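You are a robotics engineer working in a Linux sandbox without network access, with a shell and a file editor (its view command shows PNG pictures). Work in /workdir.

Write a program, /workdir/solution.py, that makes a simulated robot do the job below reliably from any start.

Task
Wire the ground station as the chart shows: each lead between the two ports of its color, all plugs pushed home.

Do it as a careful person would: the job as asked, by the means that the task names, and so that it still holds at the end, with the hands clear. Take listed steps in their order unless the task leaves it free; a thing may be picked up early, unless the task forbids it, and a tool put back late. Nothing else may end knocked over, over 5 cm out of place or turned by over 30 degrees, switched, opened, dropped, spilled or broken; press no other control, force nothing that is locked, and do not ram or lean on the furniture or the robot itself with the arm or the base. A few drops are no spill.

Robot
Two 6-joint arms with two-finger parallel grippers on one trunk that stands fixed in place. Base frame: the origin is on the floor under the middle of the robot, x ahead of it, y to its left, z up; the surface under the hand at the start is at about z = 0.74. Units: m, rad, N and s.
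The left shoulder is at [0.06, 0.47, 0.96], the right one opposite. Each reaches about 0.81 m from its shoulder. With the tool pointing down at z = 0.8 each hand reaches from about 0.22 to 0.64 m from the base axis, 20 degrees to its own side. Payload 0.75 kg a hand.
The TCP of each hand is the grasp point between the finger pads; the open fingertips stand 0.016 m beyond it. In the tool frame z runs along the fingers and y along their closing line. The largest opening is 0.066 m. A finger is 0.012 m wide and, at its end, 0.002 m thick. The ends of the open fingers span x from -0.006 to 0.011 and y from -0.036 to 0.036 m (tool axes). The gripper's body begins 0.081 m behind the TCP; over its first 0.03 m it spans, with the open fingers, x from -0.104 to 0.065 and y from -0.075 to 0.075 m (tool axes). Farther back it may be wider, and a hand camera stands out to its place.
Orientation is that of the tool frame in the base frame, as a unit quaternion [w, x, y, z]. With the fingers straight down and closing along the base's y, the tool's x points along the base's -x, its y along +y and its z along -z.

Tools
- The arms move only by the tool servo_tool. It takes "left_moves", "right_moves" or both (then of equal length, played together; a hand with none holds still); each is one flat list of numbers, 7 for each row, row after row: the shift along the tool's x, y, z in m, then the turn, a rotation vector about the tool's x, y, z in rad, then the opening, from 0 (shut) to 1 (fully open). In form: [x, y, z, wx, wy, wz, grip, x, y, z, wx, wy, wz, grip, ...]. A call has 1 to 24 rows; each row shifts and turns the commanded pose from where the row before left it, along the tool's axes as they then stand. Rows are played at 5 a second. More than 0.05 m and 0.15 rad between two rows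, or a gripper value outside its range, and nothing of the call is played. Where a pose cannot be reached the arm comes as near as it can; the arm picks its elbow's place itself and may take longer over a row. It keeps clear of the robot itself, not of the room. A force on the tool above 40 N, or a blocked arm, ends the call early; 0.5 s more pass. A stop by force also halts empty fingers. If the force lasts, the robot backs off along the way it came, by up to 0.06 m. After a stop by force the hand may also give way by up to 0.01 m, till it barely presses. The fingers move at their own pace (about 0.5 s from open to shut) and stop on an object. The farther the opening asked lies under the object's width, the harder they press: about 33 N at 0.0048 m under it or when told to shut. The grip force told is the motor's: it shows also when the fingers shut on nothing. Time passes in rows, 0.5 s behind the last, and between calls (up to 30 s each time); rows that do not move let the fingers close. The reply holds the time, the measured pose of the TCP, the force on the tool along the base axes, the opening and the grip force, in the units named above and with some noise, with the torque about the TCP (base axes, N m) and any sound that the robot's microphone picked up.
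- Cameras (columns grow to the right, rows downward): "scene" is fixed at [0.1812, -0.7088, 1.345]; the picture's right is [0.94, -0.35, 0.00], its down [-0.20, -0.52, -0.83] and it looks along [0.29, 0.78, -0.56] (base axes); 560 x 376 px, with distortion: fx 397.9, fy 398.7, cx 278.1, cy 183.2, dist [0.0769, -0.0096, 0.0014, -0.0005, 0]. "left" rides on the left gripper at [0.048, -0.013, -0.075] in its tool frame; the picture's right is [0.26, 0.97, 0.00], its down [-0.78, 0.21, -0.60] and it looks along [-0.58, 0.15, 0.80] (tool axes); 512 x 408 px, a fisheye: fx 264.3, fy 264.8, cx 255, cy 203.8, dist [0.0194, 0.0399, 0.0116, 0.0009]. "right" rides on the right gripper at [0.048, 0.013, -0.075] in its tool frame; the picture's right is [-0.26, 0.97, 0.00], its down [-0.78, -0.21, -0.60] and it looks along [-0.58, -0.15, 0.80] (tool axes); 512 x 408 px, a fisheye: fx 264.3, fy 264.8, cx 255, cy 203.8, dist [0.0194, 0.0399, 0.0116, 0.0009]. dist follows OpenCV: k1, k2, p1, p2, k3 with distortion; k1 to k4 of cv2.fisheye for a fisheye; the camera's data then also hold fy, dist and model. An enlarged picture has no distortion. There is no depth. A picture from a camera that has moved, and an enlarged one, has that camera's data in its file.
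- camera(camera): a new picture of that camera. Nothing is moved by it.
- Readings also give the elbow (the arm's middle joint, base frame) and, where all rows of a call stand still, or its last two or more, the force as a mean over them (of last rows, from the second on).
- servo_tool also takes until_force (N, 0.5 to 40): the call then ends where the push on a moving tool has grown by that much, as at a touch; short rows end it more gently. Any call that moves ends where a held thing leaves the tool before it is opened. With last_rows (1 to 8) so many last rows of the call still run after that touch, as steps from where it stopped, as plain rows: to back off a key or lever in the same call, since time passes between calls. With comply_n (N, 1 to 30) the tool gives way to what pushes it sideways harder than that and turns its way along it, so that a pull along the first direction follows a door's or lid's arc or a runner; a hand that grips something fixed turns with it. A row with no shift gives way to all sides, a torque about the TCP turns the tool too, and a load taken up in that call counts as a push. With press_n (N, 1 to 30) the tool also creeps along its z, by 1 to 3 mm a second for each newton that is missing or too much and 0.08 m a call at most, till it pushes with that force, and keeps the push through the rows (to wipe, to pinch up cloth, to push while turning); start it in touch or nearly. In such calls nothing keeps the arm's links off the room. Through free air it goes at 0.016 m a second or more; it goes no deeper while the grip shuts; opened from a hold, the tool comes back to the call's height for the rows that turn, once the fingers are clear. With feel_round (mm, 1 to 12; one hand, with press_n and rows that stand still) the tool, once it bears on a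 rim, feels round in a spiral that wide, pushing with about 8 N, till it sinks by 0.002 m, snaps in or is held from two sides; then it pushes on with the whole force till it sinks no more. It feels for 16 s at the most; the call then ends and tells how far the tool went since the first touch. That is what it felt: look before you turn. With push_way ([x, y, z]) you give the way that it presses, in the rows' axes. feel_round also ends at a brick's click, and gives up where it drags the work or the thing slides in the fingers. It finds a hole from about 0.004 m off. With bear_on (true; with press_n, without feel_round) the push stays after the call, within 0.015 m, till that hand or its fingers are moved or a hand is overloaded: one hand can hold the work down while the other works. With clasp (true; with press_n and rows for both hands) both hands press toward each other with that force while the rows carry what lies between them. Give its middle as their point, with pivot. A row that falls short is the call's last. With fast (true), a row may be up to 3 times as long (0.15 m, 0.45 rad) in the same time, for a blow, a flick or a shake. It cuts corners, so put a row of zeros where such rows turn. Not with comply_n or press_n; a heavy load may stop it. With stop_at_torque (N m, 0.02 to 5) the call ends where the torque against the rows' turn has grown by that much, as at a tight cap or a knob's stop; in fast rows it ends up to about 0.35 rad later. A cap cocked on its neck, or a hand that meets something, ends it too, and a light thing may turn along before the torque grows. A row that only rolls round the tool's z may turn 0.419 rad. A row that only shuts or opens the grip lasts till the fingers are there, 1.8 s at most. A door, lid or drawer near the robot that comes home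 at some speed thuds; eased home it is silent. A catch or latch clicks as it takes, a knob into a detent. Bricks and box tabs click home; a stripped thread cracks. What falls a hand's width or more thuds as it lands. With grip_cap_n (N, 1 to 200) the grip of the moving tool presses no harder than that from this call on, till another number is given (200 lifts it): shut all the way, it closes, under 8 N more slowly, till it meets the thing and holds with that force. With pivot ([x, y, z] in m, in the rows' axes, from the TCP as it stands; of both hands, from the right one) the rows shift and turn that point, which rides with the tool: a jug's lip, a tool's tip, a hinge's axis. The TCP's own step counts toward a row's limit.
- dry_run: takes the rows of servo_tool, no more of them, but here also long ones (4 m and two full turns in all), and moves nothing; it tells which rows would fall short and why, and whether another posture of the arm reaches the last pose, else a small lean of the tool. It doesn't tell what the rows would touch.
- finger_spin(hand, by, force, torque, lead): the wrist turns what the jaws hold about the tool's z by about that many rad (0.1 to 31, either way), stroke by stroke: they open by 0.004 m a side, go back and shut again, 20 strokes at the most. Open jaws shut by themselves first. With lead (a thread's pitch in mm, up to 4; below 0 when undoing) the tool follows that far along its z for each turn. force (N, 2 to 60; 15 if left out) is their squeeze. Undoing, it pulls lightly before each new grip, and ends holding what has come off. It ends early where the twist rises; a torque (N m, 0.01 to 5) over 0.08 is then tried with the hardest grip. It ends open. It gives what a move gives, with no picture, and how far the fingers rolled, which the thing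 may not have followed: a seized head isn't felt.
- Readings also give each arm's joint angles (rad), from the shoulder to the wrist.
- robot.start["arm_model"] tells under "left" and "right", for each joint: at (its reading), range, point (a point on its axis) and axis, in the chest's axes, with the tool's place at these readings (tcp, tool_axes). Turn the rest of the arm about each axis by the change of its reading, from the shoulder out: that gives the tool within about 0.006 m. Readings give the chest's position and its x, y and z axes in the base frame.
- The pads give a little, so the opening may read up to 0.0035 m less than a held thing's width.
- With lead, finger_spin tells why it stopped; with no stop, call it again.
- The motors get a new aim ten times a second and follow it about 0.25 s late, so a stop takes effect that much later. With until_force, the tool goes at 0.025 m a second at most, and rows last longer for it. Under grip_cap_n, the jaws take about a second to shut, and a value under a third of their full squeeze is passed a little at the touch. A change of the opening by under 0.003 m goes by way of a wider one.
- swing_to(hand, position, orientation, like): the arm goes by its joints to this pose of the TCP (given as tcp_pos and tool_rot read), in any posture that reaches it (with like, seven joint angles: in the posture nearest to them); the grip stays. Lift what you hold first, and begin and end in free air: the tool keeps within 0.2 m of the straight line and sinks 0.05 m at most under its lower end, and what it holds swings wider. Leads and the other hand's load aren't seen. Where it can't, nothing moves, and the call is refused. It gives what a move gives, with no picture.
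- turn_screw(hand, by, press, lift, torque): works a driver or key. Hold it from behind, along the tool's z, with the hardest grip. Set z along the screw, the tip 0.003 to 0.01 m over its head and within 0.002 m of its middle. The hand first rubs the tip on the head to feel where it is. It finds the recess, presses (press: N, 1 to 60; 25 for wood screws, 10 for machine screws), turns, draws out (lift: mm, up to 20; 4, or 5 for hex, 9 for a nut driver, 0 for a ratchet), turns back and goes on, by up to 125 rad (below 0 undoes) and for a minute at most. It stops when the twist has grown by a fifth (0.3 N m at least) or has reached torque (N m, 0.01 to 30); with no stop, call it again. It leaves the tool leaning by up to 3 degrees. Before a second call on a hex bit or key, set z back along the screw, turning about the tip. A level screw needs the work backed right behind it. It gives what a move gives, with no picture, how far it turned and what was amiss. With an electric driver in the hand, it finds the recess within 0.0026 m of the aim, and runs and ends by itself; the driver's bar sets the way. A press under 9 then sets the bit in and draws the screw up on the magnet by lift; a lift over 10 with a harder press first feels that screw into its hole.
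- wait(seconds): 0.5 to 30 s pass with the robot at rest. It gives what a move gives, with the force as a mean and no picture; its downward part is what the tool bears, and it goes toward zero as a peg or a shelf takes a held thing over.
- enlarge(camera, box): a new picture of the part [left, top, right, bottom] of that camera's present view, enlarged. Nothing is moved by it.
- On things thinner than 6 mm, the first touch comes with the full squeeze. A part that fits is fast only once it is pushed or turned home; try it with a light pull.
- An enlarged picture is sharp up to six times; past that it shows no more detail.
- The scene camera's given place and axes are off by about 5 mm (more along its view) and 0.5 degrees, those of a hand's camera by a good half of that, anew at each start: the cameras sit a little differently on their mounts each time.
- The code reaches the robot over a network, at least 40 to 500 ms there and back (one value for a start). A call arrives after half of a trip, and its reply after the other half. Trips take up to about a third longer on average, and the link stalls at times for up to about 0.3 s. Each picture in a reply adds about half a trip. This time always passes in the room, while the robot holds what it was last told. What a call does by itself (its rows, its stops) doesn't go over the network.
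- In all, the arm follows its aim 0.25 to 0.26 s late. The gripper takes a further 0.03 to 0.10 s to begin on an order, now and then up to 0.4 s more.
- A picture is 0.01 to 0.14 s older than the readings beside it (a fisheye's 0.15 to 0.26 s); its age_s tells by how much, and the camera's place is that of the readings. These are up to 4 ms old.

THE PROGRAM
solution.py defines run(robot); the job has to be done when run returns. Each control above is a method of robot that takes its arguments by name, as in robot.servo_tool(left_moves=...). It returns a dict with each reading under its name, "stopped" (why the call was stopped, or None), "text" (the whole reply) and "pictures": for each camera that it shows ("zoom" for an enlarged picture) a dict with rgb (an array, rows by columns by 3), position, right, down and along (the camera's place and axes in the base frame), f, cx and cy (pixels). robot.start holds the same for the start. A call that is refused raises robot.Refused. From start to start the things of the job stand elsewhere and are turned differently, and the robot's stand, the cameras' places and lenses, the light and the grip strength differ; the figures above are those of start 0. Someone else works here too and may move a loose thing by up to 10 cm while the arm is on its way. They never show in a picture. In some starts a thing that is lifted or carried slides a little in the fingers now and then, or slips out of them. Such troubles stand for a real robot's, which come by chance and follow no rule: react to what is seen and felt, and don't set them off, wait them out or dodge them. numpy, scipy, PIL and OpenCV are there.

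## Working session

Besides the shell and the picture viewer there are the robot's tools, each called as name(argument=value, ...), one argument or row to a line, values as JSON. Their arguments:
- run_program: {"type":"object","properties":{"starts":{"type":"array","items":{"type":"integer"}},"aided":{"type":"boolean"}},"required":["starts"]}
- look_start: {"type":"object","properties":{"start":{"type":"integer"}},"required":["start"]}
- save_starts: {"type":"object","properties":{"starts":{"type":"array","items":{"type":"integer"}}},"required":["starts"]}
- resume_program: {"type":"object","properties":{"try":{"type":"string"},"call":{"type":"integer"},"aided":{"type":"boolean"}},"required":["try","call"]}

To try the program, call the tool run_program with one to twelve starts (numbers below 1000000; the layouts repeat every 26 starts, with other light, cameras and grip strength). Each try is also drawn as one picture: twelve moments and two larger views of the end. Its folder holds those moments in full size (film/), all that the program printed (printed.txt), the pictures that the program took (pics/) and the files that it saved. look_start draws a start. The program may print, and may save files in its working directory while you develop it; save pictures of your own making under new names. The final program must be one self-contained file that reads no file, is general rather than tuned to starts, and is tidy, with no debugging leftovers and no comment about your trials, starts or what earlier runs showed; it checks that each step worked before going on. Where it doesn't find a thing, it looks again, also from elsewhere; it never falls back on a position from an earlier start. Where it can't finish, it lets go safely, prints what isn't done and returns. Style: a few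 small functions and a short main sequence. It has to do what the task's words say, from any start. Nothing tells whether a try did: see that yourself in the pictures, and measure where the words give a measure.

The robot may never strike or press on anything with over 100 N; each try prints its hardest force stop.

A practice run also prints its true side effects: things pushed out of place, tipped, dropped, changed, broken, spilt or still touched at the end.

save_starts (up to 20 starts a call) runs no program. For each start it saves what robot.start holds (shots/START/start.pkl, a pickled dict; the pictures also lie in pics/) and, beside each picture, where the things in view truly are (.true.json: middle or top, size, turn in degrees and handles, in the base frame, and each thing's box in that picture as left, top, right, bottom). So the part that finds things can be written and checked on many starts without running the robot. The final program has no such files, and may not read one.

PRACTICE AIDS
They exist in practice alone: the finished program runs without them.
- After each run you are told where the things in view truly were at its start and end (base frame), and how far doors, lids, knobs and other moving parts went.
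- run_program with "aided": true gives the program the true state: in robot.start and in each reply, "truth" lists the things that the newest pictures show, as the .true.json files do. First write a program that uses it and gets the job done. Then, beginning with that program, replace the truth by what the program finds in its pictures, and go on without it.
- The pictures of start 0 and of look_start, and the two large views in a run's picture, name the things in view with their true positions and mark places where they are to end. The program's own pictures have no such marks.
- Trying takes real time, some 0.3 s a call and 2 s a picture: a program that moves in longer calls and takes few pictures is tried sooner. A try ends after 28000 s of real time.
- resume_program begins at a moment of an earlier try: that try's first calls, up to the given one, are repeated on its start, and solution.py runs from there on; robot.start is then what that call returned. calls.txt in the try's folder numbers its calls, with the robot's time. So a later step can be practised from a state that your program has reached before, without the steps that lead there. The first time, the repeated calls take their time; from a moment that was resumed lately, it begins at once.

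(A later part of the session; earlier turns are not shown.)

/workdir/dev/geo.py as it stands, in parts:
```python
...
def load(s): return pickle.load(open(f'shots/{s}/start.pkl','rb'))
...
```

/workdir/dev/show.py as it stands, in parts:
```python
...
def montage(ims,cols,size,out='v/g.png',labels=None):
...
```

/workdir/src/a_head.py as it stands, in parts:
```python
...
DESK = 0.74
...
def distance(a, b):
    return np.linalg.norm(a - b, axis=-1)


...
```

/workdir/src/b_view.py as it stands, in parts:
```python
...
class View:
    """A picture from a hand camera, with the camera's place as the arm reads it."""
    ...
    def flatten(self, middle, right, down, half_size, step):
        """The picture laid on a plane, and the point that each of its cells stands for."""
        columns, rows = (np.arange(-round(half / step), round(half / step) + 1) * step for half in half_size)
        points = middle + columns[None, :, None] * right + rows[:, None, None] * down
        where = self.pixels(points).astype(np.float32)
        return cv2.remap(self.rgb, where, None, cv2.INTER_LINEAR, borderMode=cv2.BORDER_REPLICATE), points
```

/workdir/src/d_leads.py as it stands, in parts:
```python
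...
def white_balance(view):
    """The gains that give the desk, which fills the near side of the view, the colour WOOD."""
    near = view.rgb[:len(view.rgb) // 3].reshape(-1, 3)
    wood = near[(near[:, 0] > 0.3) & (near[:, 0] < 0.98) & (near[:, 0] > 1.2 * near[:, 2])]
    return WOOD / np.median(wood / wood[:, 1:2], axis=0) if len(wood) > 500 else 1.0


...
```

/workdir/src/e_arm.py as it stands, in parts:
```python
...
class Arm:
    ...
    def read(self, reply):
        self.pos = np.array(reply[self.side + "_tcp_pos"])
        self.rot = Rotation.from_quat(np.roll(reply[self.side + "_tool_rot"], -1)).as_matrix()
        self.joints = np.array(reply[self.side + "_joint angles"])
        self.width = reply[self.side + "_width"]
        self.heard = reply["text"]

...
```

```bash
cd /workdir && cat src/e_arm.py src/z_hook.py
```

```text
# ---------------------------------------------------------------- the arms

def find_fingertip(view, pos, rot, side, near):
    """The score and the apparent place of an open finger's rear corner. The finger near the camera looks steeper."""
    inner, outer = (0.32, 0.35) if near else (0.65, 0.235)
    outward, back = np.meshgrid(*[np.arange(-70, 71) * 0.0002] * 2)
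    finger = (outward > np.maximum(0, inner * (-back - 0.01))) & (back < -outer * outward)
    flat, points = view.flatten(pos + rot @ (FINGERTIP * (1, side, 1)), side * rot[:, 1], rot[:, 0], (0.025, 0.025), 0.0002)
    return best_match(relief(np.log(flat.max(2) + 0.05), 2, 8), points, relief(np.float32(~finger), 3, 8))


class Arm:
    """One arm. Its joints stick, so it keeps track of its command and of how far each joint trails it."""

    def __init__(self, robot, side):
        self.robot, self.side, self.sign = robot, side, 1 if side == "left" else -1
        self.model = robot.start["arm_model"][side]
        self.shoulder = np.add(robot.start["chest position"], self.model["point"][1])
        self.read(robot.start)
        self.aim, self.opening = (self.pos, self.rot), WIDE
        self.trail = np.outer((-1, 1), (0.005, 0.011, 0.006, 0.006, 0.006, 0.005))
        self.lens = View(robot.start["pictures"][side])
        self.mount = self.rot.T @ (self.lens.place - self.pos), self.lens.axes @ self.rot
        self.balance, self.mount_error = white_balance(self.lens), np.zeros(3)

    def read(self, reply):
        self.pos = np.array(reply[self.side + "_tcp_pos"])
        self.rot = Rotation.from_quat(np.roll(reply[self.side + "_tool_rot"], -1)).as_matrix()
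        self.joints = np.array(reply[self.side + "_joint angles"])
        self.width = reply[self.side + "_width"]
        self.heard = reply["text"]

    def reaches(self, pos, rot):
        """Whether the pose lies well within the arm's length and the wrist's range, with the wrist bent."""
        wrist = pos - 0.2 * rot[:, 2] - self.shoulder
        length = np.linalg.norm(wrist)
        if not 0.2 < length < 0.58:
            return False
        dip = np.arccos(length / 0.606) - np.arcsin(wrist[2] / length)
        forearm = Rotation.from_euler("ZY", [np.arctan2(wrist[1], wrist[0]), dip + np.pi / 2]).as_matrix()
        swivel, bend, spin = np.abs(Rotation.from_matrix(forearm.T @ rot).as_euler("ZYZ"))
        return swivel < 1.8 and 0.3 < bend < 2.1 and spin < 2.95

    def jacobian(self):
        rot, shift, joints = np.eye(3), np.zeros(3), []
        for angle, at, axis, point in zip(self.joints, *(self.model[name] for name in ("at", "axis", "point"))):
            if any(axis):
                axis, point = rot @ axis, rot @ point + shift
                joints.append((axis, point))
                step = turn(axis * (angle - at))
                rot, shift = step @ rot, step @ (shift - point) + point
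        tcp = rot @ self.model["tcp"] + shift
        return np.array([[*np.cross(axis, tcp - point), *axis] for axis, point in joints]).T

    def joint_gap(self, pos, rot):
        """How far each joint has to go to bring the tool to a nearby pose."""
        return np.linalg.lstsq(self.jacobian(), np.r_[pos - self.pos, turn_between(self.rot, rot)], rcond=0.01)[0]

    def play(self, poses):
        for first in range(0, len(poses), 24):
            rows = []
            for pos, rot in poses[first:first + 24]:
                last_pos, last_rot = self.aim
                rows += [*last_rot.T @ (pos - last_pos), *last_rot.T @ turn_between(last_rot, rot), self.opening / WIDE]
                self.aim = pos, rot
            reply = self.robot.servo_tool(**{self.side + "_moves": [float(number) for number in rows]})
            self.read(reply)
            if reply["stopped"] or "out of reach" in reply["text"]:
                self.aim = self.pos, self.rot
                raise Trouble(f"the {self.side} arm did not get through: {reply['stopped'] or 'out of reach'}")

    def path(self, pos, rot, step):
        """Poses along a straight line. In a wide turn the fingers point farther down, which keeps the wrist bent."""
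        start, first, last = self.aim[0], angles_of(self.aim[1]), angles_of(rot)
        dip = np.array([0, 0, min(first[2], last[2], abs(last[0] - first[0]) / 5)])
        count = int(max(distance(pos, start) / step, (np.abs(last - first) + 2 * dip).sum() / 7)) + 1
        return [(start + (pos - start) * part, attitude(*first + (last - first) * part - dip * np.sin(np.pi * part)))
                for part in np.arange(1, count + 1) / count]

    def move(self, pos, rot=None, step=0.035):
        self.play(self.path(np.array(pos), self.aim[1] if rot is None else rot, step))

    def grip(self, opening):
        self.opening = opening
        self.play([self.aim])

    def nudge(self, pos, rot, learn=True):
        """Goes to a nearby pose, commanding each joint as far beyond it as that joint will trail."""
        gap, joints = self.joint_gap(pos, rot), np.arange(6)
        way, moving = np.int8(gap > 0), np.abs(gap) > (0.0004, 0.0004, 0.0005, 0.002, 0.0015, 0.004)
        trail = np.where(moving, self.trail[way, joints], self.trail.mean(0))
        beyond = self.jacobian() @ trail
        self.move(pos + beyond[:3], turn(beyond[3:]) @ rot, step=0.008)
        if learn:
            surprise = (self.joint_gap(*self.aim) - trail) * moving
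            self.trail += 0.4 * surprise
            self.trail[way, joints] += 0.4 * surprise

    def settle(self, pos, rot, within):
        for _ in range(5):
            self.nudge(pos, rot)
            if distance(self.pos, pos) < within:
                break
            if np.linalg.norm(turn_between(self.rot, rot)) < 0.015:
                rot = self.rot

    def look(self, point=None, half_width=None):
        """A picture with the hand at rest: the whole view, or a part around a point, enlarged."""
        self.play([self.aim])
        if point is None:
            picture = self.robot.camera(camera=self.side)["pictures"][self.side]
        else:
            self.lens.place, self.lens.axes = self.pos + self.rot @ (self.mount[0] + self.mount_error), self.mount[1] @ self.rot.T
            middle = np.clip(self.lens.pixels(point), half_width, np.array(self.lens.rgb.shape[1::-1]) - half_width)
            box = [int(edge) for edge in (*middle - half_width, *middle + half_width)]
            picture = self.robot.enlarge(camera=self.side, box=box)["pictures"]["zoom"]
        return View(picture, self.balance, self.rot @ self.mount_error)

    def calibrate(self):
        """Finds how far the camera sits off its mount, from where the open fingertips show in its picture."""
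        for x, y in ((0.29, 0.2), (0.27, 0.1), (0.33, 0.28)):
            self.move((x, y * self.sign, DESK + 0.2), attitude(0, 0, 0))
            view = self.look()
            scores, tips = zip(*(find_fingertip(view, self.pos, self.rot, side, side != self.sign) for side in (1, -1)))
            NOTE('tips', scores=np.array(scores) * 100)
            if min(scores) > 0.55:
                towards = self.rot.T @ (np.mean(tips, axis=0) - view.place) * WIDE / distance(*tips)
                self.mount_error = FINGERTIP * (1, 0, 1) - towards - self.rot.T @ (view.place - self.pos)
                NOTE('mount', error=self.mount_error * 1000)
                return

    def park(self):
        self.move(self.aim[0] + 0.02 * Z + max(0, DESK + 0.1 - self.aim[0][2]) * Z)
        self.move(np.array([min(self.aim[0][0], 0.36), self.aim[0][1], DESK + 0.18]))
        self.opening = WIDE
        self.move(np.array([0.29, 0.3 * self.sign, DESK + 0.23]), attitude(0, 0, 0))
        if distance(self.pos, self.aim[0]) > 0.01:
            NOTE('resync', off=(self.pos - self.aim[0]) * 1000)
            self.aim = self.pos, self.rot



# ======================================================== development hooks
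import pickle, sys, traceback
np.set_printoptions(precision=3, suppress=True, linewidth=200)
LOG, STATE = [], dict(calls=0, reply=None, moved=None, arm=None)
def fmt(v):
    if isinstance(v, np.ndarray): return '[' + ' '.join(f'{x:.3f}' if np.abs(v).max() < 0.8 and np.abs(v).max() > 0.2 and len(v) == 3 and abs(v[2] - 0.76) < 0.06 else f'{x:.1f}' for x in v) + ']'
    return f'{v:.2f}' if isinstance(v, float) else str(v)
def true_plug(colour, pos):
    t = [t for t in (STATE['reply'].get('truth') or []) if t['name'] == colour + ' plug']
    return min(t, key=lambda t: distance(np.array(t['centre']), pos), default=None)
def NOTE(tag, **k):
    extra = ''
    if tag in ('before', 'in', 'felt', 'push'):
        a, r = STATE['arm'], STATE['moved']; t = true_plug(k.pop('colour'), a.pos)
        extra = f" F{fmt(np.array(r[a.side + '_wrist_force']))} w{a.width * 1000:.1f} {r.get('heard') or ''}" + (f" true {t['centre']} {t['yaw']} {t['tilt']}" if t else '')
        if tag == 'felt': extra += ' | ' + ' '.join(l for l in r['text'].split('\n') if ':' not in l or 'stop' in l or 'fe' in l[:3])[:300]
    print(f"{STATE['calls']:4d}", tag, ' '.join(f'{n}={fmt(v)}' for n, v in k.items()) + extra)
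class Proxy:
    def __init__(self, robot): self._r = robot; self.start = robot.start; self.Refused = robot.Refused
    def __getattr__(self, name):
        f = getattr(self._r, name)
        def call(**k):
            r = f(**k); STATE['calls'] += 1; STATE['reply'] = r
            if name == 'servo_tool': STATE['moved'] = r
            else: STATE['pic'] = next(iter(r['pictures'].values()))
            return r
        return call
_look = Arm.look
def look(self, *a):
    v = _look(self, *a); STATE['arm'] = self
    LOG.append(dict(tag=sys._getframe(1).f_code.co_name, call=STATE['calls'], side=self.side, pic=STATE['pic'], balance=self.balance, truth=STATE['reply'].get('truth'), pos=self.pos, rot=self.rot, width=self.width, shift=self.rot @ self.mount_error))
    return v
Arm.look = look
_fit = fit_body
def fit_body(view, guess):
    p = _fit(view, guess); a = STATE['arm']; t = true_plug(guess.colour, guess.centre)
    LOG[-1].update(guess=(guess.colour, guess.centre, guess.axis), fit=p and (p.centre, p.axis))
    if p:
        B = np.array([FORWARD, Y, UP]) @ a.rot.T; ax = B @ p.axis
        NOTE('  fit', q=float(QUALITY[0]), tool=B @ (p.centre - a.pos - a.rot @ HELD) * 1000, yaw_pitch=np.degrees(ax[1:]), w=a.width * 1000, true=t and (t['centre'], t['yaw'], t['tilt']))
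    else: NOTE('  fit failed', q=float(QUALITY[0]))
    return p
_run = run
def run(robot):
    try: _run(Proxy(robot))
    except Exception: traceback.print_exc(file=sys.stdout)
    finally:
        for e in LOG: e['pic'] = dict(e['pic'], rgb=None, png=cv2.imencode('.png', e['pic']['rgb'])[1])
        pickle.dump(LOG, open('log.pkl', 'wb'))
```

```bash
cd /workdir && cat src/f_work.py
```

```text
# ---------------------------------------------------------------- the work

@dataclass
class Port:
    box: str
    label: str
    colour: str
    place: np.ndarray
    views: dict = field(default_factory=dict)  # for each arm that reaches it: place, skew and attitude, as that arm has them
    plugged: bool = False
    failures: int = 0


def find_boxes(arms):
    """The rough middle of each box's front, from views along the desk."""
    best = {box: (0.0, None) for box in CHART}
    for x, rise, first in ((0.34, 0.14, 0.3), (0.3, 0.12, 0.36), (0.36, 0.16, 0.33)):
        for arm in arms:
            for y in np.arange(first, -0.01, -0.12) * arm.sign:
                arm.move((x, y, DESK + rise), attitude(0, 0, 20))
                found = spot_faces(arm.look(np.array([x + 0.2, y, DESK + PORT_HEIGHT]), 130))
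                best = {box: max(best[box], found[box], key=lambda match: match[0]) for box in CHART}
            arm.park()
        if all(score > 0.55 for score, _ in best.values()):
            break
    return {box: middle for box, (score, middle) in best.items() if score > 0.5}


def measure_box(arm, box, middle, rot):
    """The middle and the skew of a box's front, as the arm has them where it will line a plug up."""
    for back, aside in ((0.11, 0), (0.13, 0), (0.12, 0.015), (0.12, -0.015)):
        arm.move((middle[0] - back, middle[1] + aside, DESK + 0.08), rot)
        score, rough = spot_faces(arm.look(middle, 110))[box]
        if score > 0.45:
            arm.move(rough - 0.055 * X - rot @ HELD * (0, 1, 1), rot, step=0.02)
            view = arm.look(rough, 135)
            score, seen, skew = fit_face(view, box, spot_faces(view, 0.11)[box][1])
            NOTE('box', box=box, arm=arm.side, score=score, seen=seen, rough=(seen - rough) * 1000, skew=np.degrees(turn_between(np.eye(3), skew)))
            place = arm.pos + skew.T @ (seen - arm.pos)
            arm.move(arm.aim[0] + (-0.05, 0, 0.02))
            if score > 0.6:
                return place, skew
    return None


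def survey(arms):
    """All ports, each measured by the arms that can plug into it."""
    boxes = find_boxes(arms)
    offsets = (Y * PORT_SPACING / 2, -Y * PORT_SPACING / 2)
    ports = {box: [Port(box, *marking, middle + offset) for marking, offset in zip(CHART[box], offsets)]
             for box, middle in boxes.items()}
    for arm in arms:
        for box, middle in sorted(boxes.items(), key=lambda item: -arm.sign * item[1][1]):
            rot = attitude(0, arm.sign * np.interp(arm.sign * middle[1], (-0.01, 0.12, 0.18, 0.33), (-20, 0, 0, 15)))
            in_reach = [arm.reaches(port.place - BODY_LENGTH / 2 * X - rot @ HELD, rot) for port in ports[box]]
            measured = measure_box(arm, box, middle, rot) if any(in_reach) else None
            for port, offset, reached in zip(ports[box], offsets, in_reach):
                if measured and reached:
                    port.place = measured[0] + offset
                    port.views[arm] = port.place, measured[1], rot
        arm.park()
    return [port for pair in ports.values() for port in pair if port.views]


def loose_plugs(arms, ports, shift):
    """The plugs that lie on the desk, each from the view that was nearest to it."""
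    (front, middle, _), found = np.mean([port.place for port in ports], axis=0), []
    for arm in arms:
        for x, y, pitch in ((0.29, 0.25, 0), (0.35, 0.27, 15), (0.31, 0.08, 5)):
            arm.move(np.array([x, middle + y * arm.sign, DESK + 0.23]) + shift * (1, arm.sign, 1), attitude(0, 0, pitch))
            desk = DeskMap(arm.look(), np.array([front - 0.17, arm.pos[1]]), (0.21, 0.24))
            camera = desk.view.place
            for colour in TINT:
                bodies = [port.place - BODY_LENGTH / 2 * X for port in ports if port.plugged and port.colour == colour]
                hidden = [camera + (body - camera) * (camera[2] - DESK - BODY_RADIUS) / (camera[2] - body[2]) for body in bodies]
                found += [plug for plug in desk.plugs(colour)
                          if plug.centre[0] < front + 0.025 and all(distance(plug.centre, p) > 0.045 for p in hidden)]
        arm.park()
    plugs = []
    for plug in sorted(found, key=lambda plug: distance(plug.centre, plug.seen_in.view.place)):
        if all(other.colour != plug.colour or distance(other.centre, plug.centre) > 0.06 for other in plugs):
            plugs.append(plug)
    return plugs


def grasp_attitude(arm, spot, ports, most_roll=20):
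    """How the arm can take hold of a spot, rolled away from the boxes as little as need be; None if it cannot."""
    heading = np.degrees(np.arctan2(spot.axis[1], spot.axis[0]))
    near = min(ports, key=lambda port: abs(port.place[1] - spot.centre[1]))
    if abs(heading) > 135 or any(port.plugged and distance(port.place - 0.02 * X, spot.centre) < 0.075 for port in ports):
        return None
    for roll in sorted(np.arange(-most_roll, most_roll + 1, 10), key=abs):
        rot = attitude(heading, roll)
        pos = spot.centre - rot @ HELD
        if (pos + CORNERS @ rot.T)[:, 0].max() < near.place[0] - 0.012 and arm.reaches(pos, rot):
            return rot
    return None


def hover(arm, spot, rot, locate):
    """Brings the hand over a spot, and finds the spot anew in the view from there."""
    for _ in range(4):
        arm.move(spot.centre - rot @ HELD - 0.1 * rot[:, 2], rot)
        nearer = locate(DeskMap(arm.look(), spot.centre, (0.14, 0.14)), spot)
        if nearer is None:
            break
        if distance(nearer.centre, spot.centre) < 0.04:
            return nearer
        spot = nearer
    raise Trouble(f"the {spot.colour} lead was not where it had been seen")


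def nearest_plug(desk, spot):
    return min(desk.plugs(spot.colour), key=lambda plug: distance(plug.centre, spot.centre), default=None)


def nearest_cable(desk, spot):
    bit = next(desk.cable(spot.colour, spot.centre), None)
    return bit and Spot(bit.colour, bit.centre, bit.axis * np.sign(bit.axis @ spot.axis))


def close_on(arm, spot, rot):
    """Lowers the fingers on both sides of a spot till their tips rest on the desk, and shuts them."""
    pos, down = spot.centre - rot @ HELD, -rot @ UP
    arm.settle(pos - 0.012 * down, rot, 0.0012)
    arm.nudge(pos - 0.003 * down, rot, learn=False)
    for _ in range(8):
        before = arm.pos
        arm.move(arm.aim[0] + 0.003 * down)
        NOTE('  down', at=np.array([FORWARD, Y, UP]) @ rot.T @ (arm.pos - pos) * 1000, turn=np.degrees(turn_between(rot, arm.rot)), F=np.array(STATE['moved'][arm.side + '_wrist_force']))
        if (arm.pos - before) @ down < 0.0012:
            break
    arm.opening = 0
    arm.move(arm.aim[0] + NARROW / 2 * abs(rot[2, 1]) * down)
    arm.grip(0)
    NOTE('  shut', at=np.array([FORWARD, Y, UP]) @ rot.T @ (arm.pos - pos) * 1000, turn=np.degrees(turn_between(rot, arm.rot)), w=arm.width * 1000)


def held_plug(arm, colour, view=None):
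    """The plug in the fingers, as the hand's camera has it."""
    guess = Spot(colour, arm.pos + arm.rot @ HELD, arm.rot @ FORWARD)
    plug = fit_body(view or arm.look(guess.centre, 60), guess) if 0.008 < arm.width < 0.015 else None
    if plug is None or distance(plug.centre, guess.centre) > 0.015:
        raise Trouble(f"the {colour} plug is not in the fingers")
    ahead, aside, above = np.array([FORWARD, Y, UP]) @ arm.rot.T @ (plug.centre - guess.centre)
    if not (-0.007 < ahead < 0.007 and above > -0.007 and plug.axis @ guess.axis > np.cos(np.radians(15))):
        raise Trouble(f"the {colour} plug sits badly in the fingers")
    return plug


def pick_up(arm, plug, ports):
    """Takes a plug from the desk. Returns None, or the plug as now seen if the hand cannot get at it."""
    arm.opening = NARROW
    plug = hover(arm, plug, grasp_attitude(arm, plug, ports), nearest_plug)
    rot = grasp_attitude(arm, plug, ports)
    if rot is None:
        return plug
    arm.move(plug.centre - rot @ HELD + 0.032 * rot @ UP, rot)
    for attempt in range(4):
        nearer = fit_body(arm.look(plug.centre, 70), plug)
        if nearer is None:
            raise Trouble(f"the {plug.colour} plug did not show from close by")
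        agreed, plug = attempt and distance(nearer.centre, plug.centre) < 0.005, nearer
        heading, slope = np.degrees([np.arctan2(plug.axis[1], plug.axis[0]), np.arcsin(plug.axis[2])])
        rot = attitude(heading, angles_of(rot)[1], PITCH + np.clip(slope, -12, 12))
        if agreed:
            break
        arm.settle(plug.centre - rot @ HELD + 0.016 * rot @ UP, rot, 0.002)
    close_on(arm, plug, rot)
    arm.move(arm.aim[0] + 0.05 * rot @ UP - 0.02 * plug.axis, step=0.015)
    held_plug(arm, plug.colour)
    return None


def line_up(arm, port, rot):
    """Holds the plug before its port. Returns the tool's pose for the pin to touch the hole, pointing straight in."""
    place, skew, _ = port.views[arm]
    pin = BODY_LENGTH / 2 + PIN_LENGTH[port.colour]
    goal = place - pin * X - rot @ HELD
    for attempt in range(5):
        viewpoint = goal - (0.018 + 0.002 * attempt) * X - 0.004 * arm.sign * rot[:, 1]
        arm.move(viewpoint - 0.01 * X, rot)
        arm.settle(viewpoint, rot, 0.002)
        view = arm.look(arm.pos + arm.rot @ (HELD + 0.012 * FORWARD), 60)
        plug = held_plug(arm, port.colour, view)
        score, hole = find_mark(view, port.box, HOLE_RADIUS[port.colour], arm.pos + skew @ (place - arm.pos), skew, 0.008)
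        if score > 0.55:
            place = arm.pos + skew.T @ (hole - arm.pos)
        correction = turn(np.cross(plug.axis, skew @ X))
        rot, goal = correction @ arm.rot, place - skew.T @ correction @ (plug.centre + pin * plug.axis - arm.pos)
        NOTE('line', score=score, turn=np.degrees(turn_between(arm.rot, rot)), off=(goal - 0.018 * X - 0.004 * arm.sign * rot[:, 1] - arm.pos) * 1000, hole=(place - port.views[arm][0]) * 1000)
        if score > 0.55 and plug.axis @ skew @ X > np.cos(np.radians(2.5)) and distance(goal - 0.02 * X, arm.pos) < 0.01:
            return goal, rot
    raise Trouble(f"the port {port.box} {port.label} did not show in front of the plug")


def push_home(arm, goal, rot, colour):
    """Feeds the pin into the hole in short steps and pushes on. Tells whether the plug snapped in."""
    for short in (0.011, 0.008, 0.005, 0.002):
        arm.nudge(goal - short * X, rot)
        NOTE('before', err=(arm.pos - goal) * 1000, colour=colour)
    line, start = goal, arm.aim[0][0] - arm.pos[0]
    while True:
        inside = arm.pos[0] > goal[0] + 0.004
        line = (line + arm.pos) / 2 if inside else line
        sideways = np.clip(0.7 * (line - arm.pos), -0.0012, 0.0012) * (0, 1, 1)
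        snapped = "snap" in arm.heard
        arm.play([(arm.aim[0] + 0.0025 * X + sideways, turn(0.7 * turn_between(arm.rot, rot)) @ arm.aim[1])])
        NOTE('push', err=(arm.pos - goal) * 1000, lead=(arm.aim[0][0] - arm.pos[0] - start) * 1000, colour=colour)
        if snapped or ("snap" not in arm.heard and arm.aim[0][0] - arm.pos[0] - start > (0.028 if inside else 0.008)):
            return snapped


def plug_in(arm, port):
    """Carries the held plug to its port and pushes it home. After a miss it backs off, looks again and aims a little aside."""
    place, _, rot = port.views[arm]
    arm.move((min(arm.aim[0][0], place[0] - 0.11), arm.aim[0][1], CARRY_HEIGHT))
    arm.move((place[0] - 0.11, place[1], CARRY_HEIGHT), rot)
    for offset in (0 * Z, 0 * Z, -Z, Z, Y, -Y):
        goal, rot = line_up(arm, port, rot)
        if push_home(arm, goal + 0.002 * offset, rot, port.colour):
            arm.move(arm.pos, arm.rot)
            arm.grip(NARROW)
            port.plugged = True
            return arm.move(arm.aim[0] + 0.035 * arm.rot @ UP - 0.012 * X, step=0.015)
        arm.move(goal - 0.02 * X, rot, step=0.008)
    raise Trouble(f"the {port.colour} plug did not snap into {port.box} {port.label}")


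def let_go(arm, ports):
    """Lays down whatever the fingers hold, clear of the boxes."""
    if arm.opening == 0:
        pos, rot = arm.pos, attitude(angles_of(arm.rot)[0], 0)
        clear = min(pos[0], min(port.place[0] for port in ports) - 0.11)
        arm.move((clear, *pos[1:]), arm.rot, step=0.015)
        arm.move((clear, pos[1], DESK + 0.02), rot, step=0.015)
        arm.grip(NARROW)


def plan_tug(arms, plug, port, ports):
    """The arm, the bit of cable, the attitude and the drag that bring a plug to where it can be picked up."""
    anchors = [other.place - 0.04 * X for other in ports if other.plugged and other.colour == plug.colour]
    ends = [np.array([x, y, plug.centre[2]]) for x in np.arange(0.26, 0.43, 0.04) for y in np.arange(-0.36, 0.37, 0.04)]
    for bit in plug.seen_in.cable(plug.colour, plug.centre):
        length = distance(bit.centre, plug.centre)
        if plug.seen_in.crowded(bit) or length < 0.04:
            continue
        for arm, way in ((arm, way) for arm in arms for way in (1, -1)):
            spot = Spot(bit.colour, bit.centre, way * bit.axis)
            rot = grasp_attitude(arm, Spot(bit.colour, bit.centre + 0.012 * X, spot.axis), ports, 30)
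            if rot is None:
                continue
            for end in sorted(ends, key=lambda end: distance(end, bit.centre)):
                drawn = Spot(plug.colour, end + (length + 0.04) * unit(plug.centre - end), unit(plug.centre - end))
                level = attitude(angles_of(rot)[0], 0)
                if (distance(end, plug.centre) > length + 0.06 and arm.reaches(end - level @ HELD, level)
                        and all(distance(end, anchor) < CABLE_LENGTH - length for anchor in anchors)
                        and any(grasp_attitude(other, drawn, ports, 0) is not None for other in port.views)):
                    return arm, spot, rot, end
    raise Trouble(f"the {plug.colour} lead offers no hold")


def tug(arm, spot, rot, end, ports):
    """Takes a lead by its cable and drags it along the desk."""
    arm.opening = NARROW
    spot = hover(arm, spot, rot, nearest_cable)
    for _ in range(2):
        rot = grasp_attitude(arm, spot, ports, 30)
        if rot is None:
            raise Trouble(f"the {spot.colour} cable lies out of reach")
        arm.move(spot.centre - rot @ HELD + 0.028 * rot @ UP, rot)
        spot = nearest_cable(DeskMap(arm.look(), spot.centre, (0.04, 0.04)), spot) or spot
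    close_on(arm, spot, rot)
    arm.move(arm.aim[0] + 0.03 * rot @ UP, step=0.015)
    arm.move((*end[:2], DESK + 0.04), attitude(angles_of(rot)[0], 0), step=0.015)


def port_for(plug, ports):
    """Of the free ports of a plug's colour, the one on the side that it points to."""
    free = [port for port in ports if port.colour == plug.colour and not port.plugged]
    return max(free, key=lambda port: port.place[1] * plug.axis[1], default=None)


def arm_for(plug, port, ports):
    arms = sorted(port.views, key=lambda arm: distance(arm.shoulder, plug.centre))
    return next((arm for arm in arms if grasp_attitude(arm, plug, ports) is not None), None)


def urgency(plug, ports):
    """Plugs near the boxes come first, before cables hang there; those that are awkward for now can wait."""
    port = port_for(plug, ports)
    out_of_reach = plug.centre[0] < port.place[0] - 0.08 and arm_for(plug, port, ports) is None
    return plug.centre[0] - 0.15 * plug.seen_in.crowded(plug) - 0.3 * out_of_reach - 0.1 * port.failures


def handle(arms, plug, ports):
    """Plugs a plug in, or draws it to a better place if it cannot be picked up where it lies."""
    port = port_for(plug, ports)
    arm = arm_for(plug, port, ports) if port.failures % 3 < 2 else None
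    NOTE('handle', colour=plug.colour, at=plug.centre, port=port.box + port.label, arm=arm and arm.side)
    try:
        if arm:
            awkward = pick_up(arm, plug, ports)
            if awkward is None:
                return plug_in(arm, port)
            arm.park()
            plug = awkward
        port.failures += port.failures % 3 == 2
        arm, *drag = plan_tug(arms, plug, port, ports)
        NOTE('tug', arm=arm.side, at=drag[0].centre, angles=angles_of(drag[1]), end=drag[2])
        tug(arm, *drag, ports)
    except Trouble as trouble:
        print(trouble)
        port.failures += 1
    finally:
        if arm:
            let_go(arm, ports)
            arm.park()


def run(robot):
    arms = [Arm(robot, side) for side in ("left", "right")]
    for arm in arms:
        arm.calibrate()
        arm.park()
    ports = survey(arms)
    misses = 0
    for _ in range(MAX_ROUNDS):
        if all(port.plugged for port in ports) or misses == len(SHIFTS):
            break
        plugs = [plug for plug in loose_plugs(arms, ports, SHIFTS[misses]) if port_for(plug, ports)]
        misses = 0 if plugs else misses + 1
        if plugs:
            handle(arms, max(plugs, key=lambda plug: urgency(plug, ports)), ports)
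    print("not plugged in:", [port.box + " " + port.label for port in ports if not port.plugged])


MAX_ROUNDS = 14
SHIFTS = np.array([(0, 0, 0), (0.03, -0.1, 0), (-0.03, 0.1, 0.03), (0.05, -0.05, -0.05)])
```

```bash
cd /workdir && ls; ls dev; ls tries 2>/dev/null | tail -20; cat dev/s.sh dev/sub.py dev/l.py dev/a4.py dev/r2.py dev/show.py
```

```text
dev
grid.py
mk.sh
mont.py
mont2.py
pics
runs
shots
solution.py
src
start0
v
a1.py
a2.py
a3.py
a4.py
arm1.py
c1.py
e1.py
e2.py
e3.py
e4.py
e5.py
e6.py
e7.py
e8.py
f1.py
f2.py
f3.py
geo.py
h1.py
ik.py
l.py
lib0.py
m1.py
m2.py
m3.py
p1.py
p2.py
r1.py
r2.py
r3.py
r4.py
s.sh
show.py
sub.py
#!/bin/bash
# compact summary of a run
grep -vE '^ *[0-9]+ (  down|  shut|before|tips)' runs/$1/printed.txt | awk '/ push /{last=$0; if(index($0,"snap")) {print $0; last=""; skip=1} else if(skip){last=""}; next} {if(last!="")print last; last=""; skip=0; print}' | cut -c1-150
def sub(f,a,b):
    f='src/'+f+'.py'; s=open(f).read(); assert s.count(a)==1,(f,a,s.count(a)); open(f,'w').write(s.replace(a,b))
def func(f,name,new,indent=''):
    """replace a whole def"""
    import re
    f='src/'+f+'.py'; s=open(f).read()
    m=re.search(r'^'+indent+r'def '+name+r'\(.*?\n(?=\n+'+(indent and '(?:'+indent+r'|)')+r'\S|\Z)',s,re.S|re.M); assert m,name
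    open(f,'w').write(s[:m.start()]+new.lstrip('\n')+s[m.end():])
import sys,pickle,time; sys.path.insert(0,'dev')
import glob
exec(''.join(open(f).read() for f in sorted(glob.glob('src/[a-y]_*.py'))))
from show import montage,loadlog
np.set_printoptions(precision=3,suppress=True,linewidth=200)
def NOTE(*a,**k): pass
import sys; sys.path.insert(0,'dev')
from geo import *
for s in range(26):
    T={}
    off=None
    for c in ('scene','left','right'):
        for t in truth(s,c):
            if t['name']=='peg block': off=t['centre'][1]-0.415
            if 'plug' in t['name']: T[(t['name'][0],'L' if t['centre'][1]>0.03 else 'R')]=t
            if 'lead' in t['name']: T[(t['name'][0],'m')]=t
    row=f'{s:2d} {off if off is not None else 9:+.2f} '
    for c in 'rbyg':
        for k in 'LmR':
            t=T.get((c,k))
            if t is None: row+='   ---------   ' if k!='m' else ' --- '
            elif k=='m': row+=f" {t['centre'][0]*1000:.0f} "
            else: row+=f" {t['centre'][0]*1000:3.0f},{t['centre'][1]*1000:4.0f},{(t['yaw']-90+180)%360-180 if k=='L' else (t['yaw']+90+180)%360-180:4.0f}{'*' if t['centre'][0]>0.45 else ' '}"
        row+='|'
    print(row)
exec(open('dev/l.py').read())
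ims=[]
for e in loadlog(sys.argv[1]):
    if e['tag']=='loose_plugs' and int(sys.argv[2])<=e['call']<=int(sys.argv[3]):
        v=View(e['pic'],e['balance'],e['shift']); d=DeskMap(v,np.array([0.36,e['pos'][1]]),(0.21,0.24))
        rgb,_=v.flatten(np.r_[0.36,e['pos'][1],DESK+BODY_RADIUS],X,Y,(0.21,0.24),0.001); im=(rgb*255).clip(0,255).astype(np.uint8).copy()
        for c in TINT:
            for p in d.plugs(c):
                print(e['call'],c,p.centre,p.axis,round(d.rear_score(p),2),distance(p.centre[:2],v.place[:2]).round(3))
                cv2.circle(im,tuple(int(q) for q in ((p.centre-d.points[0,0])[:2]/0.001)),22,(255,0,255),1)
        ims.append(im[::-1])
montage(ims,3,560)
import sys,pickle,cv2,numpy as np,glob
def montage(ims,cols,size,out='v/g.png',labels=None):
    tiles=[]; H=max(int(size*im.shape[0]/im.shape[1]) for im in ims); H=min(H,int(size*1.6))
    for i,im in enumerate(ims):
        if im.ndim==2: im=np.dstack([im]*3)
        im=np.clip(im,0,255).astype(np.uint8); s=min(size/im.shape[1],H/im.shape[0]); im=cv2.resize(im,None,fx=s,fy=s,interpolation=cv2.INTER_AREA if s<1 else cv2.INTER_CUBIC)
        c=np.zeros((H,size,3),np.uint8); c[:im.shape[0],:im.shape[1]]=im[:H,:size]
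        if labels: cv2.putText(c,str(labels[i]),(4,15),0,0.5,(255,0,255),2)
        tiles.append(c)
    while len(tiles)%cols: tiles.append(tiles[0]*0)
    cv2.imwrite(out,np.vstack([np.hstack(tiles[i:i+cols]) for i in range(0,len(tiles),cols)])[:,:,::-1])
def loadlog(run):
    log=pickle.load(open(glob.glob(f'runs/{run}/log.pkl')[0],'rb'))
    for e in log:
        if e['pic']['rgb'] is None: e['pic']['rgb']=cv2.imdecode(e['pic'].pop('png'),1)
    return log
if __name__=='__main__':
    # show.py cols size run lo hi [tags]
    cols,size,run,lo,hi=int(sys.argv[1]),int(sys.argv[2]),sys.argv[3],int(sys.argv[4]),int(sys.argv[5]); ims=[]; labels=[]
    for e in loadlog(run):
        if lo<=e['call']<=hi and (len(sys.argv)<7 or any(t in e['tag'] for t in sys.argv[6].split(','))): ims.append(e['pic']['rgb'][::-1,::-1]); labels.append(f"{e['call']} {e['side'][0]} {e['tag']}")
    montage(ims,cols,size,'v/g.png',labels)
```

View /workdir/start0/pics/000_scene.png

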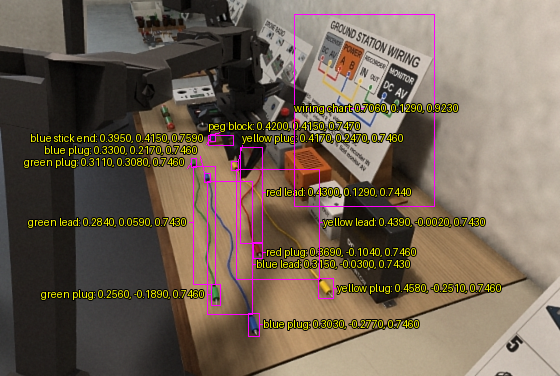

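```bash
cd /workdir && python3 dev/a4.py; ls runs | tail; cat dev/geo.py; ls runs/016_start13 | head -20; tail -30 runs/016_start13/printed.txt
```

```text
 0 +0.00  488, 363,  87* 430  369,-104, -92 | 330, 217,  87  315  303,-277, -93 | 417, 247,  91  439  458,-251, -86*| 311, 308,  84  284  256,-189, -96 |
 1 +0.00  291, 364,  97  318  377,-113, -60 | 313, 225, 107  357  357,-243, -85 | 477, 272,  85* 457  436,-226, -95 | 248, 250,  89  242  236,-250, -91 |
 2 +9.00  343, 366, 100  405  467,-112, -76*| 392, 361,  85  349  304,-124, -98 | 402, 269,  80  357  332,-224, -89 | 334, 244,  85  355  375,-247, -90 |
 3 +0.05  450, 408,  80  407  367, -80, -97 | 340, 264,  95  358  379,-230, -85 | 473, 315,  87* 461  446,-184, -93 | 315, 368,  87  302  289,-132, -93 |
 4 +0.00  444, 335, -97  418  389,-159,  83 | 299, 263,  92  305  317,-221, -80 | 319, 338, 100  371  433,-147, -77 | 289, 184,  81  291  305,-309, -87 |
 5 +0.00  423, 313,  97  445  496,-173, -77*| 339, 312,  88  331  324,-183, -92 | 515, 209,  78* 463  394,-276,-108 | 275, 350,  90  276  278,-150, -90 |
 6 +0.05  481, 350,  77* 427  372,-133,-103 | 362, 354,  87  346  332,-140, -93 | 498, 240,  77* 442  384,-247,-103 | 281, 329,  89  277  272,-171, -91 |
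 7 +0.00  491, 275,  95* 454  394,-201, -97 | 345, 359,  97  379  419,-132, -82 | 415, 220, 100  456  487,-274, -81*| 272, 345,  90  273  274,-155, -90 |
 8 +0.00  296, 371,  96  318  348,-122, -82 | 333, 246,  84  326  324,-248, -89 | 390, 208,  97  422  451,-288, -83*| 245, 188,  91  248  251,-312, -89 |
 9 +0.00  364, 327,  97  403  468,-157, -71*| 236, 340,  92  258  281,-152, -88 | 490, 273,  81* 443  395,-218, -95 | 284, 254,  76  248  251,-237, -85 |
10 +9.00  522, 262,  83* 493  464,-230, -97*| 439, 373,  78  385  333,-111,-102 | 348, 358,  99  389  427,-135, -81 | 249, 253,  90  247  245,-247, -90 |
11 +0.00  369, 281,  90  366  377,-214, -87 | 340, 349,  93  366  392,-144, -84 | 500, 323,  84* 474  446,-174, -96 | 274, 199,  96  300  325,-298, -84 |
12 +0.00  374, 352,  98  433  507,-127, -75*| 460, 219,  46* 386  360,-244,-104 | 405, 270,  77  429  465,-224, -83*| 343, 240,  84  315  287,-257, -96 |
13 -0.05  317, 270,  97  349  381,-219, -85 | 424, 284,  79  360  313,-194, -92 | 411, 157,  85  410  419,-343, -88 | 241, 172,  97  273  304,-324, -83 |
14 -0.10  467, 161,  80* 417  369,-321, -98 | 485,  83,  79* 428  367,-394,-102 | 406, 132,  93  436  456,-365, -86*| 308, 194,  87  296  284,-305, -93 |
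15 +0.05  287, 442, 101  336  385, -44, -79 | 306, 281,  92  313  322,-214, -88 | 490, 277,  79* 442  392,-213,-101 | 233, 366,  91  237  240,-134, -89 |
16 +0.10  333, 407,  94  350  368, -87, -86 | 296, 290,  98  328  363,-201, -82 | 401, 401,  93  414  424, -99, -87 | 281, 473,  88  271  262, -27, -92 |
17 +0.00  479, 281, 103* 430  374,-171, -87 | 394, 338,  81  354  317,-151, -99 | 426, 237,  84  420  417,-263, -91 | 282, 321,  89  275  269,-179, -91 |
18 -0.10  490, 216,  76* 447  445,-273, -82 | 467, 109,  75* 411  351,-363, -99 | 321, 198, 103  393  461,-277, -82*| 227, 133,  90  226  225,-367, -90 |
19 +0.00  418, 311,  98  452  487,-179, -82*| 295, 274, 100  325  332,-212, -85 | 336, 326, 101  384  430,-165, -79 | 261, 244, 101  331  378,-232, -91 |
20 +0.10  515, 430,  85* 494  473, -64, -95*| 330, 362,  92  338  348,-133, -88 | 455, 388,  82* 423  389,-108, -98 | 245, 352,  95  268  291,-146, -85 |
21 +0.00  406, 310,  97  435  463,-180, -83*| 304, 259,  91  306  310,-236, -89 | 513, 240,  80* 453  402,-244, -90 | 235, 284,  95  255  275,-214, -85 |
22 +9.00  488, 221,  78* 426  381,-257, -95 | 301, 349,  98  350  389,-134, -84 | 439, 262,  87  437  443,-233, -92 | 331, 423,  92  331  344, -73, -82 |
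23 +9.00  389, 260,  86  371  353,-234, -94 | 425, 311,  87  410  398,-183, -93 | 444, 220,  96  470  494,-277, -84*| 352, 318,  80  309  265,-175,-100 |
24 +0.00  303, 341, 101  350  396,-146, -79 | 325, 181,  85  301  280,-312, -95 | 495, 299,  85* 473  448,-198, -95 | 247, 257,  90  245  243,-243, -90 |
25 +0.05  308, 365, 101  350  398,-120, -84 | 440, 371,  78  379  333,-110, -95 | 456, 246,  79* 396  366,-239, -84 | 242, 257,  89  237  233,-243, -91 |
010_start1
010_start18
010_start20
011_start0
012_start0
013_start0
014_start0
015_start8
016_start0
016_start13
import numpy as np, cv2, pickle, json
from scipy.spatial.transform import Rotation as Rot
from scipy.optimize import least_squares
np.set_printoptions(precision=4,suppress=True,linewidth=200)
def axes(p): 
    M=np.array([p['right'],p['down'],p['along']],float).T
    u,_,vt=np.linalg.svd(M); return u@vt
def proj_cam(p,X):
    X=np.atleast_2d(X); m=p.get('model'); fy=p.get('fy',p['f'])
    if m=='fisheye':
        r=np.hypot(X[:,0],X[:,1]); th=np.arctan2(r,X[:,2]); k=p['dist']
        d=th*(1+k[0]*th**2+k[1]*th**4+k[2]*th**6+k[3]*th**8)/np.maximum(r,1e-12)
        x,y=X[:,0]*d,X[:,1]*d
    else:
        x,y=X[:,0]/X[:,2],X[:,1]/X[:,2]
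        if m=='radial':
            k=p['dist']; r2=x*x+y*y; g=1+k[0]*r2+k[1]*r2**2+k[4]*r2**3
            x,y=x*g+2*k[2]*x*y+k[3]*(r2+2*x*x), y*g+k[2]*(r2+2*y*y)+2*k[3]*x*y
    return np.c_[p['f']*x+p['cx'],fy*y+p['cy']]
def proj(p,X,R=None,t=None):
    R=axes(p) if R is None else R; t=np.array(p['position']) if t is None else t
    return proj_cam(p,(np.atleast_2d(X)-t)@R)
def rays_cam(p,uv):
    uv=np.atleast_2d(uv).astype(float); K=np.array([[p['f'],0,p['cx']],[0,p.get('fy',p['f']),p['cy']],[0,0,1]]); m=p.get('model')
    if m=='fisheye': n=cv2.fisheye.undistortPoints(uv[:,None],K,np.array(p['dist']))[:,0]
    else: n=cv2.undistortPoints(uv[:,None],K,np.array(p['dist']) if m else None)[:,0]
    r=np.c_[n,np.ones(len(n))]; return r/np.linalg.norm(r,axis=1)[:,None]
def q2R(q): return Rot.from_quat([q[1],q[2],q[3],q[0]]).as_matrix()
def load(s): return pickle.load(open(f'shots/{s}/start.pkl','rb'))
def truth(s,c): return json.load(open(f'shots/{s}/pics/000_{c}.true.json'))['things']
from scipy.ndimage import map_coordinates
def loadpic(run,name):
    p=json.load(open(f'{run}/pics/{name}.json')); p['rgb']=cv2.imread(f'{run}/pics/{name}.png')[:,:,::-1].copy()
    for k in ['position','right','down','along']: p[k]=np.array(p[k])
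    return p
def ring_px(p,uv,rmax):
    g=cv2.GaussianBlur(p['rgb'].astype(np.float32).mean(2),(0,0),0.8); c=np.array(uv,float)
    for it in range(4):
        a=np.linspace(0,2*np.pi,48,endpoint=False); r=np.arange(2,rmax,0.1)
        xs=c[0]+np.outer(np.cos(a),r); ys=c[1]+np.outer(np.sin(a),r)
        v=map_coordinates(g,[ys,xs],order=3); k=np.gradient(v,axis=1).argmax(1)
        pts=np.c_[xs[range(48),k],ys[range(48),k]].astype(np.float32)
        e=cv2.fitEllipse(pts); c=np.array(e[0])
    return c,e[1]
calls.txt
film
film.png
log.pkl
pics
printed.txt
solution.py
 561 before err=[-8.8 0.5 -0.8] F[-2.6 -2.8 1.6] w10.9  true [0.495, -0.15, 0.78] 86.0 89
 562 before err=[-5.8 0.3 -0.9] F[-2.6 -1.5 1.7] w10.9  true [0.498, -0.15, 0.78] 86.0 89
 563 before err=[-2.1 0.4 -0.1] F[-2.1 -1.4 1.0] w10.9  true [0.501, -0.149, 0.781] 87.0 89
 564 push err=[0.6 0.4 1.1] lead=-0.20 F[-2.5 -1.1 -0.4] w10.9  true [0.504, -0.15, 0.782] 87.0 89
 565 push err=[3.1 -0.1 -0.5] lead=-0.20 F[-2.1 -2.5 0.5] w10.9  true [0.507, -0.15, 0.78] 86.0 89
 566 push err=[5.4 0.4 -0.3] lead=-0.00 F[-5.1 -3.4 3.3] w10.9  true [0.509, -0.15, 0.781] 86.0 89
 567 push err=[6.5 0.4 -0.3] lead=1.40 F[-6.2 -4.0 3.7] w10.9  true [0.51, -0.15, 0.781] 86.0 89
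 568 push err=[8.8 -0.1 -0.3] lead=1.60 F[-6.9 -4.5 3.3] w10.9  true [0.512, -0.15, 0.78] 87.0 89
 569 push err=[10.0 -0.1 -0.4] lead=2.90 F[-9.0 -5.6 4.4] w10.9  true [0.513, -0.15, 0.781] 86.0 89
 570 push err=[11.2 0.3 -0.6] lead=4.20 F[-11.6 -7.7 5.9] w10.9  true [0.514, -0.15, 0.78] 86.0 89
 571 push err=[11.7 0.5 -1.2] lead=6.20 F[-13.2 -8.3 6.8] w10.9  true [0.515, -0.149, 0.78] 89.0 90
 572 push err=[13.7 0.3 -1.5] lead=6.70 F[-11.2 -5.9 5.2] w10.9  true [0.517, -0.15, 0.78] 91.0 91
 573 push err=[15.8 0.4 -1.5] lead=7.10 F[-15.0 -8.6 7.9] w10.9 snap true [0.519, -0.15, 0.78] 92.0 91
 574 push err=[16.0 0.5 -1.6] lead=9.40 F[-19.0 -9.7 10.0] w10.9  true [0.519, -0.15, 0.78] 92.0 91
Traceback (most recent call last):
  File "solution.py", line 862, in run
    try: _run(Proxy(robot))
         ~~~~^^^^^^^^^^^^^^
  File "solution.py", line 807, in run
    plugs = [plug for plug in loose_plugs(arms, ports, SHIFTS[misses]) if port_for(plug, ports)]
                              ~~~~~~~~~~~^^^^^^^^^^^^^^^^^^^^^^^^^^^^^
  File "solution.py", line 546, in loose_plugs
    arm.move(np.array([x, middle + y * arm.sign, DESK + 0.23]) + shift * (1, arm.sign, 1), attitude(0, 0, pitch))
    ~~~~~~~~^^^^^^^^^^^^^^^^^^^^^^^^^^^^^^^^^^^^^^^^^^^^^^^^^^^^^^^^^^^^^^^^^^^^^^^^^^^^^^^^^^^^^^^^^^^^^^^^^^^^^
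  File "solution.py", line 416, in move
    self.play(self.path(np.array(pos), self.aim[1] if rot is None else rot, step))
    ~~~~~~~~~^^^^^^^^^^^^^^^^^^^^^^^^^^^^^^^^^^^^^^^^^^^^^^^^^^^^^^^^^^^^^^^^^^^^^
  File "solution.py", line 405, in play
    raise Trouble(f"the {self.side} arm did not get through: {reply['stopped'] or 'out of reach'}")
<run_path>.Trouble: the left arm did not get through: out of reach
```

```bash
cd /workdir && cat > dev/v1.py <<'EOF'
exec(open('dev/l.py').read())
ims=[];lab=[]
for s in map(int,sys.argv[1:]):
    st=pickle.load(open(f'shots/{s}/start.pkl','rb'))
    out=None
    parts=[]
    for side in ('left','right'):
        v=View(st['pictures'][side]); v=View(st['pictures'][side],white_balance(v))
        rgb,pts=v.flatten(np.r_[0.39,0.03,DESK+0.003],-Y,-X,(0.48,0.19),0.001); parts.append((rgb,distance(pts[...,:2],v.place[:2])))
    im=np.where((parts[0][1]<parts[1][1])[...,None],parts[0][0],parts[1][0])
    ims.append(im*255); lab.append(s)
montage(ims,2,900,labels=lab)
EOF
python3 dev/v1.py 5 10 12 13 14 18 20 2
```

```text
(no output)
```

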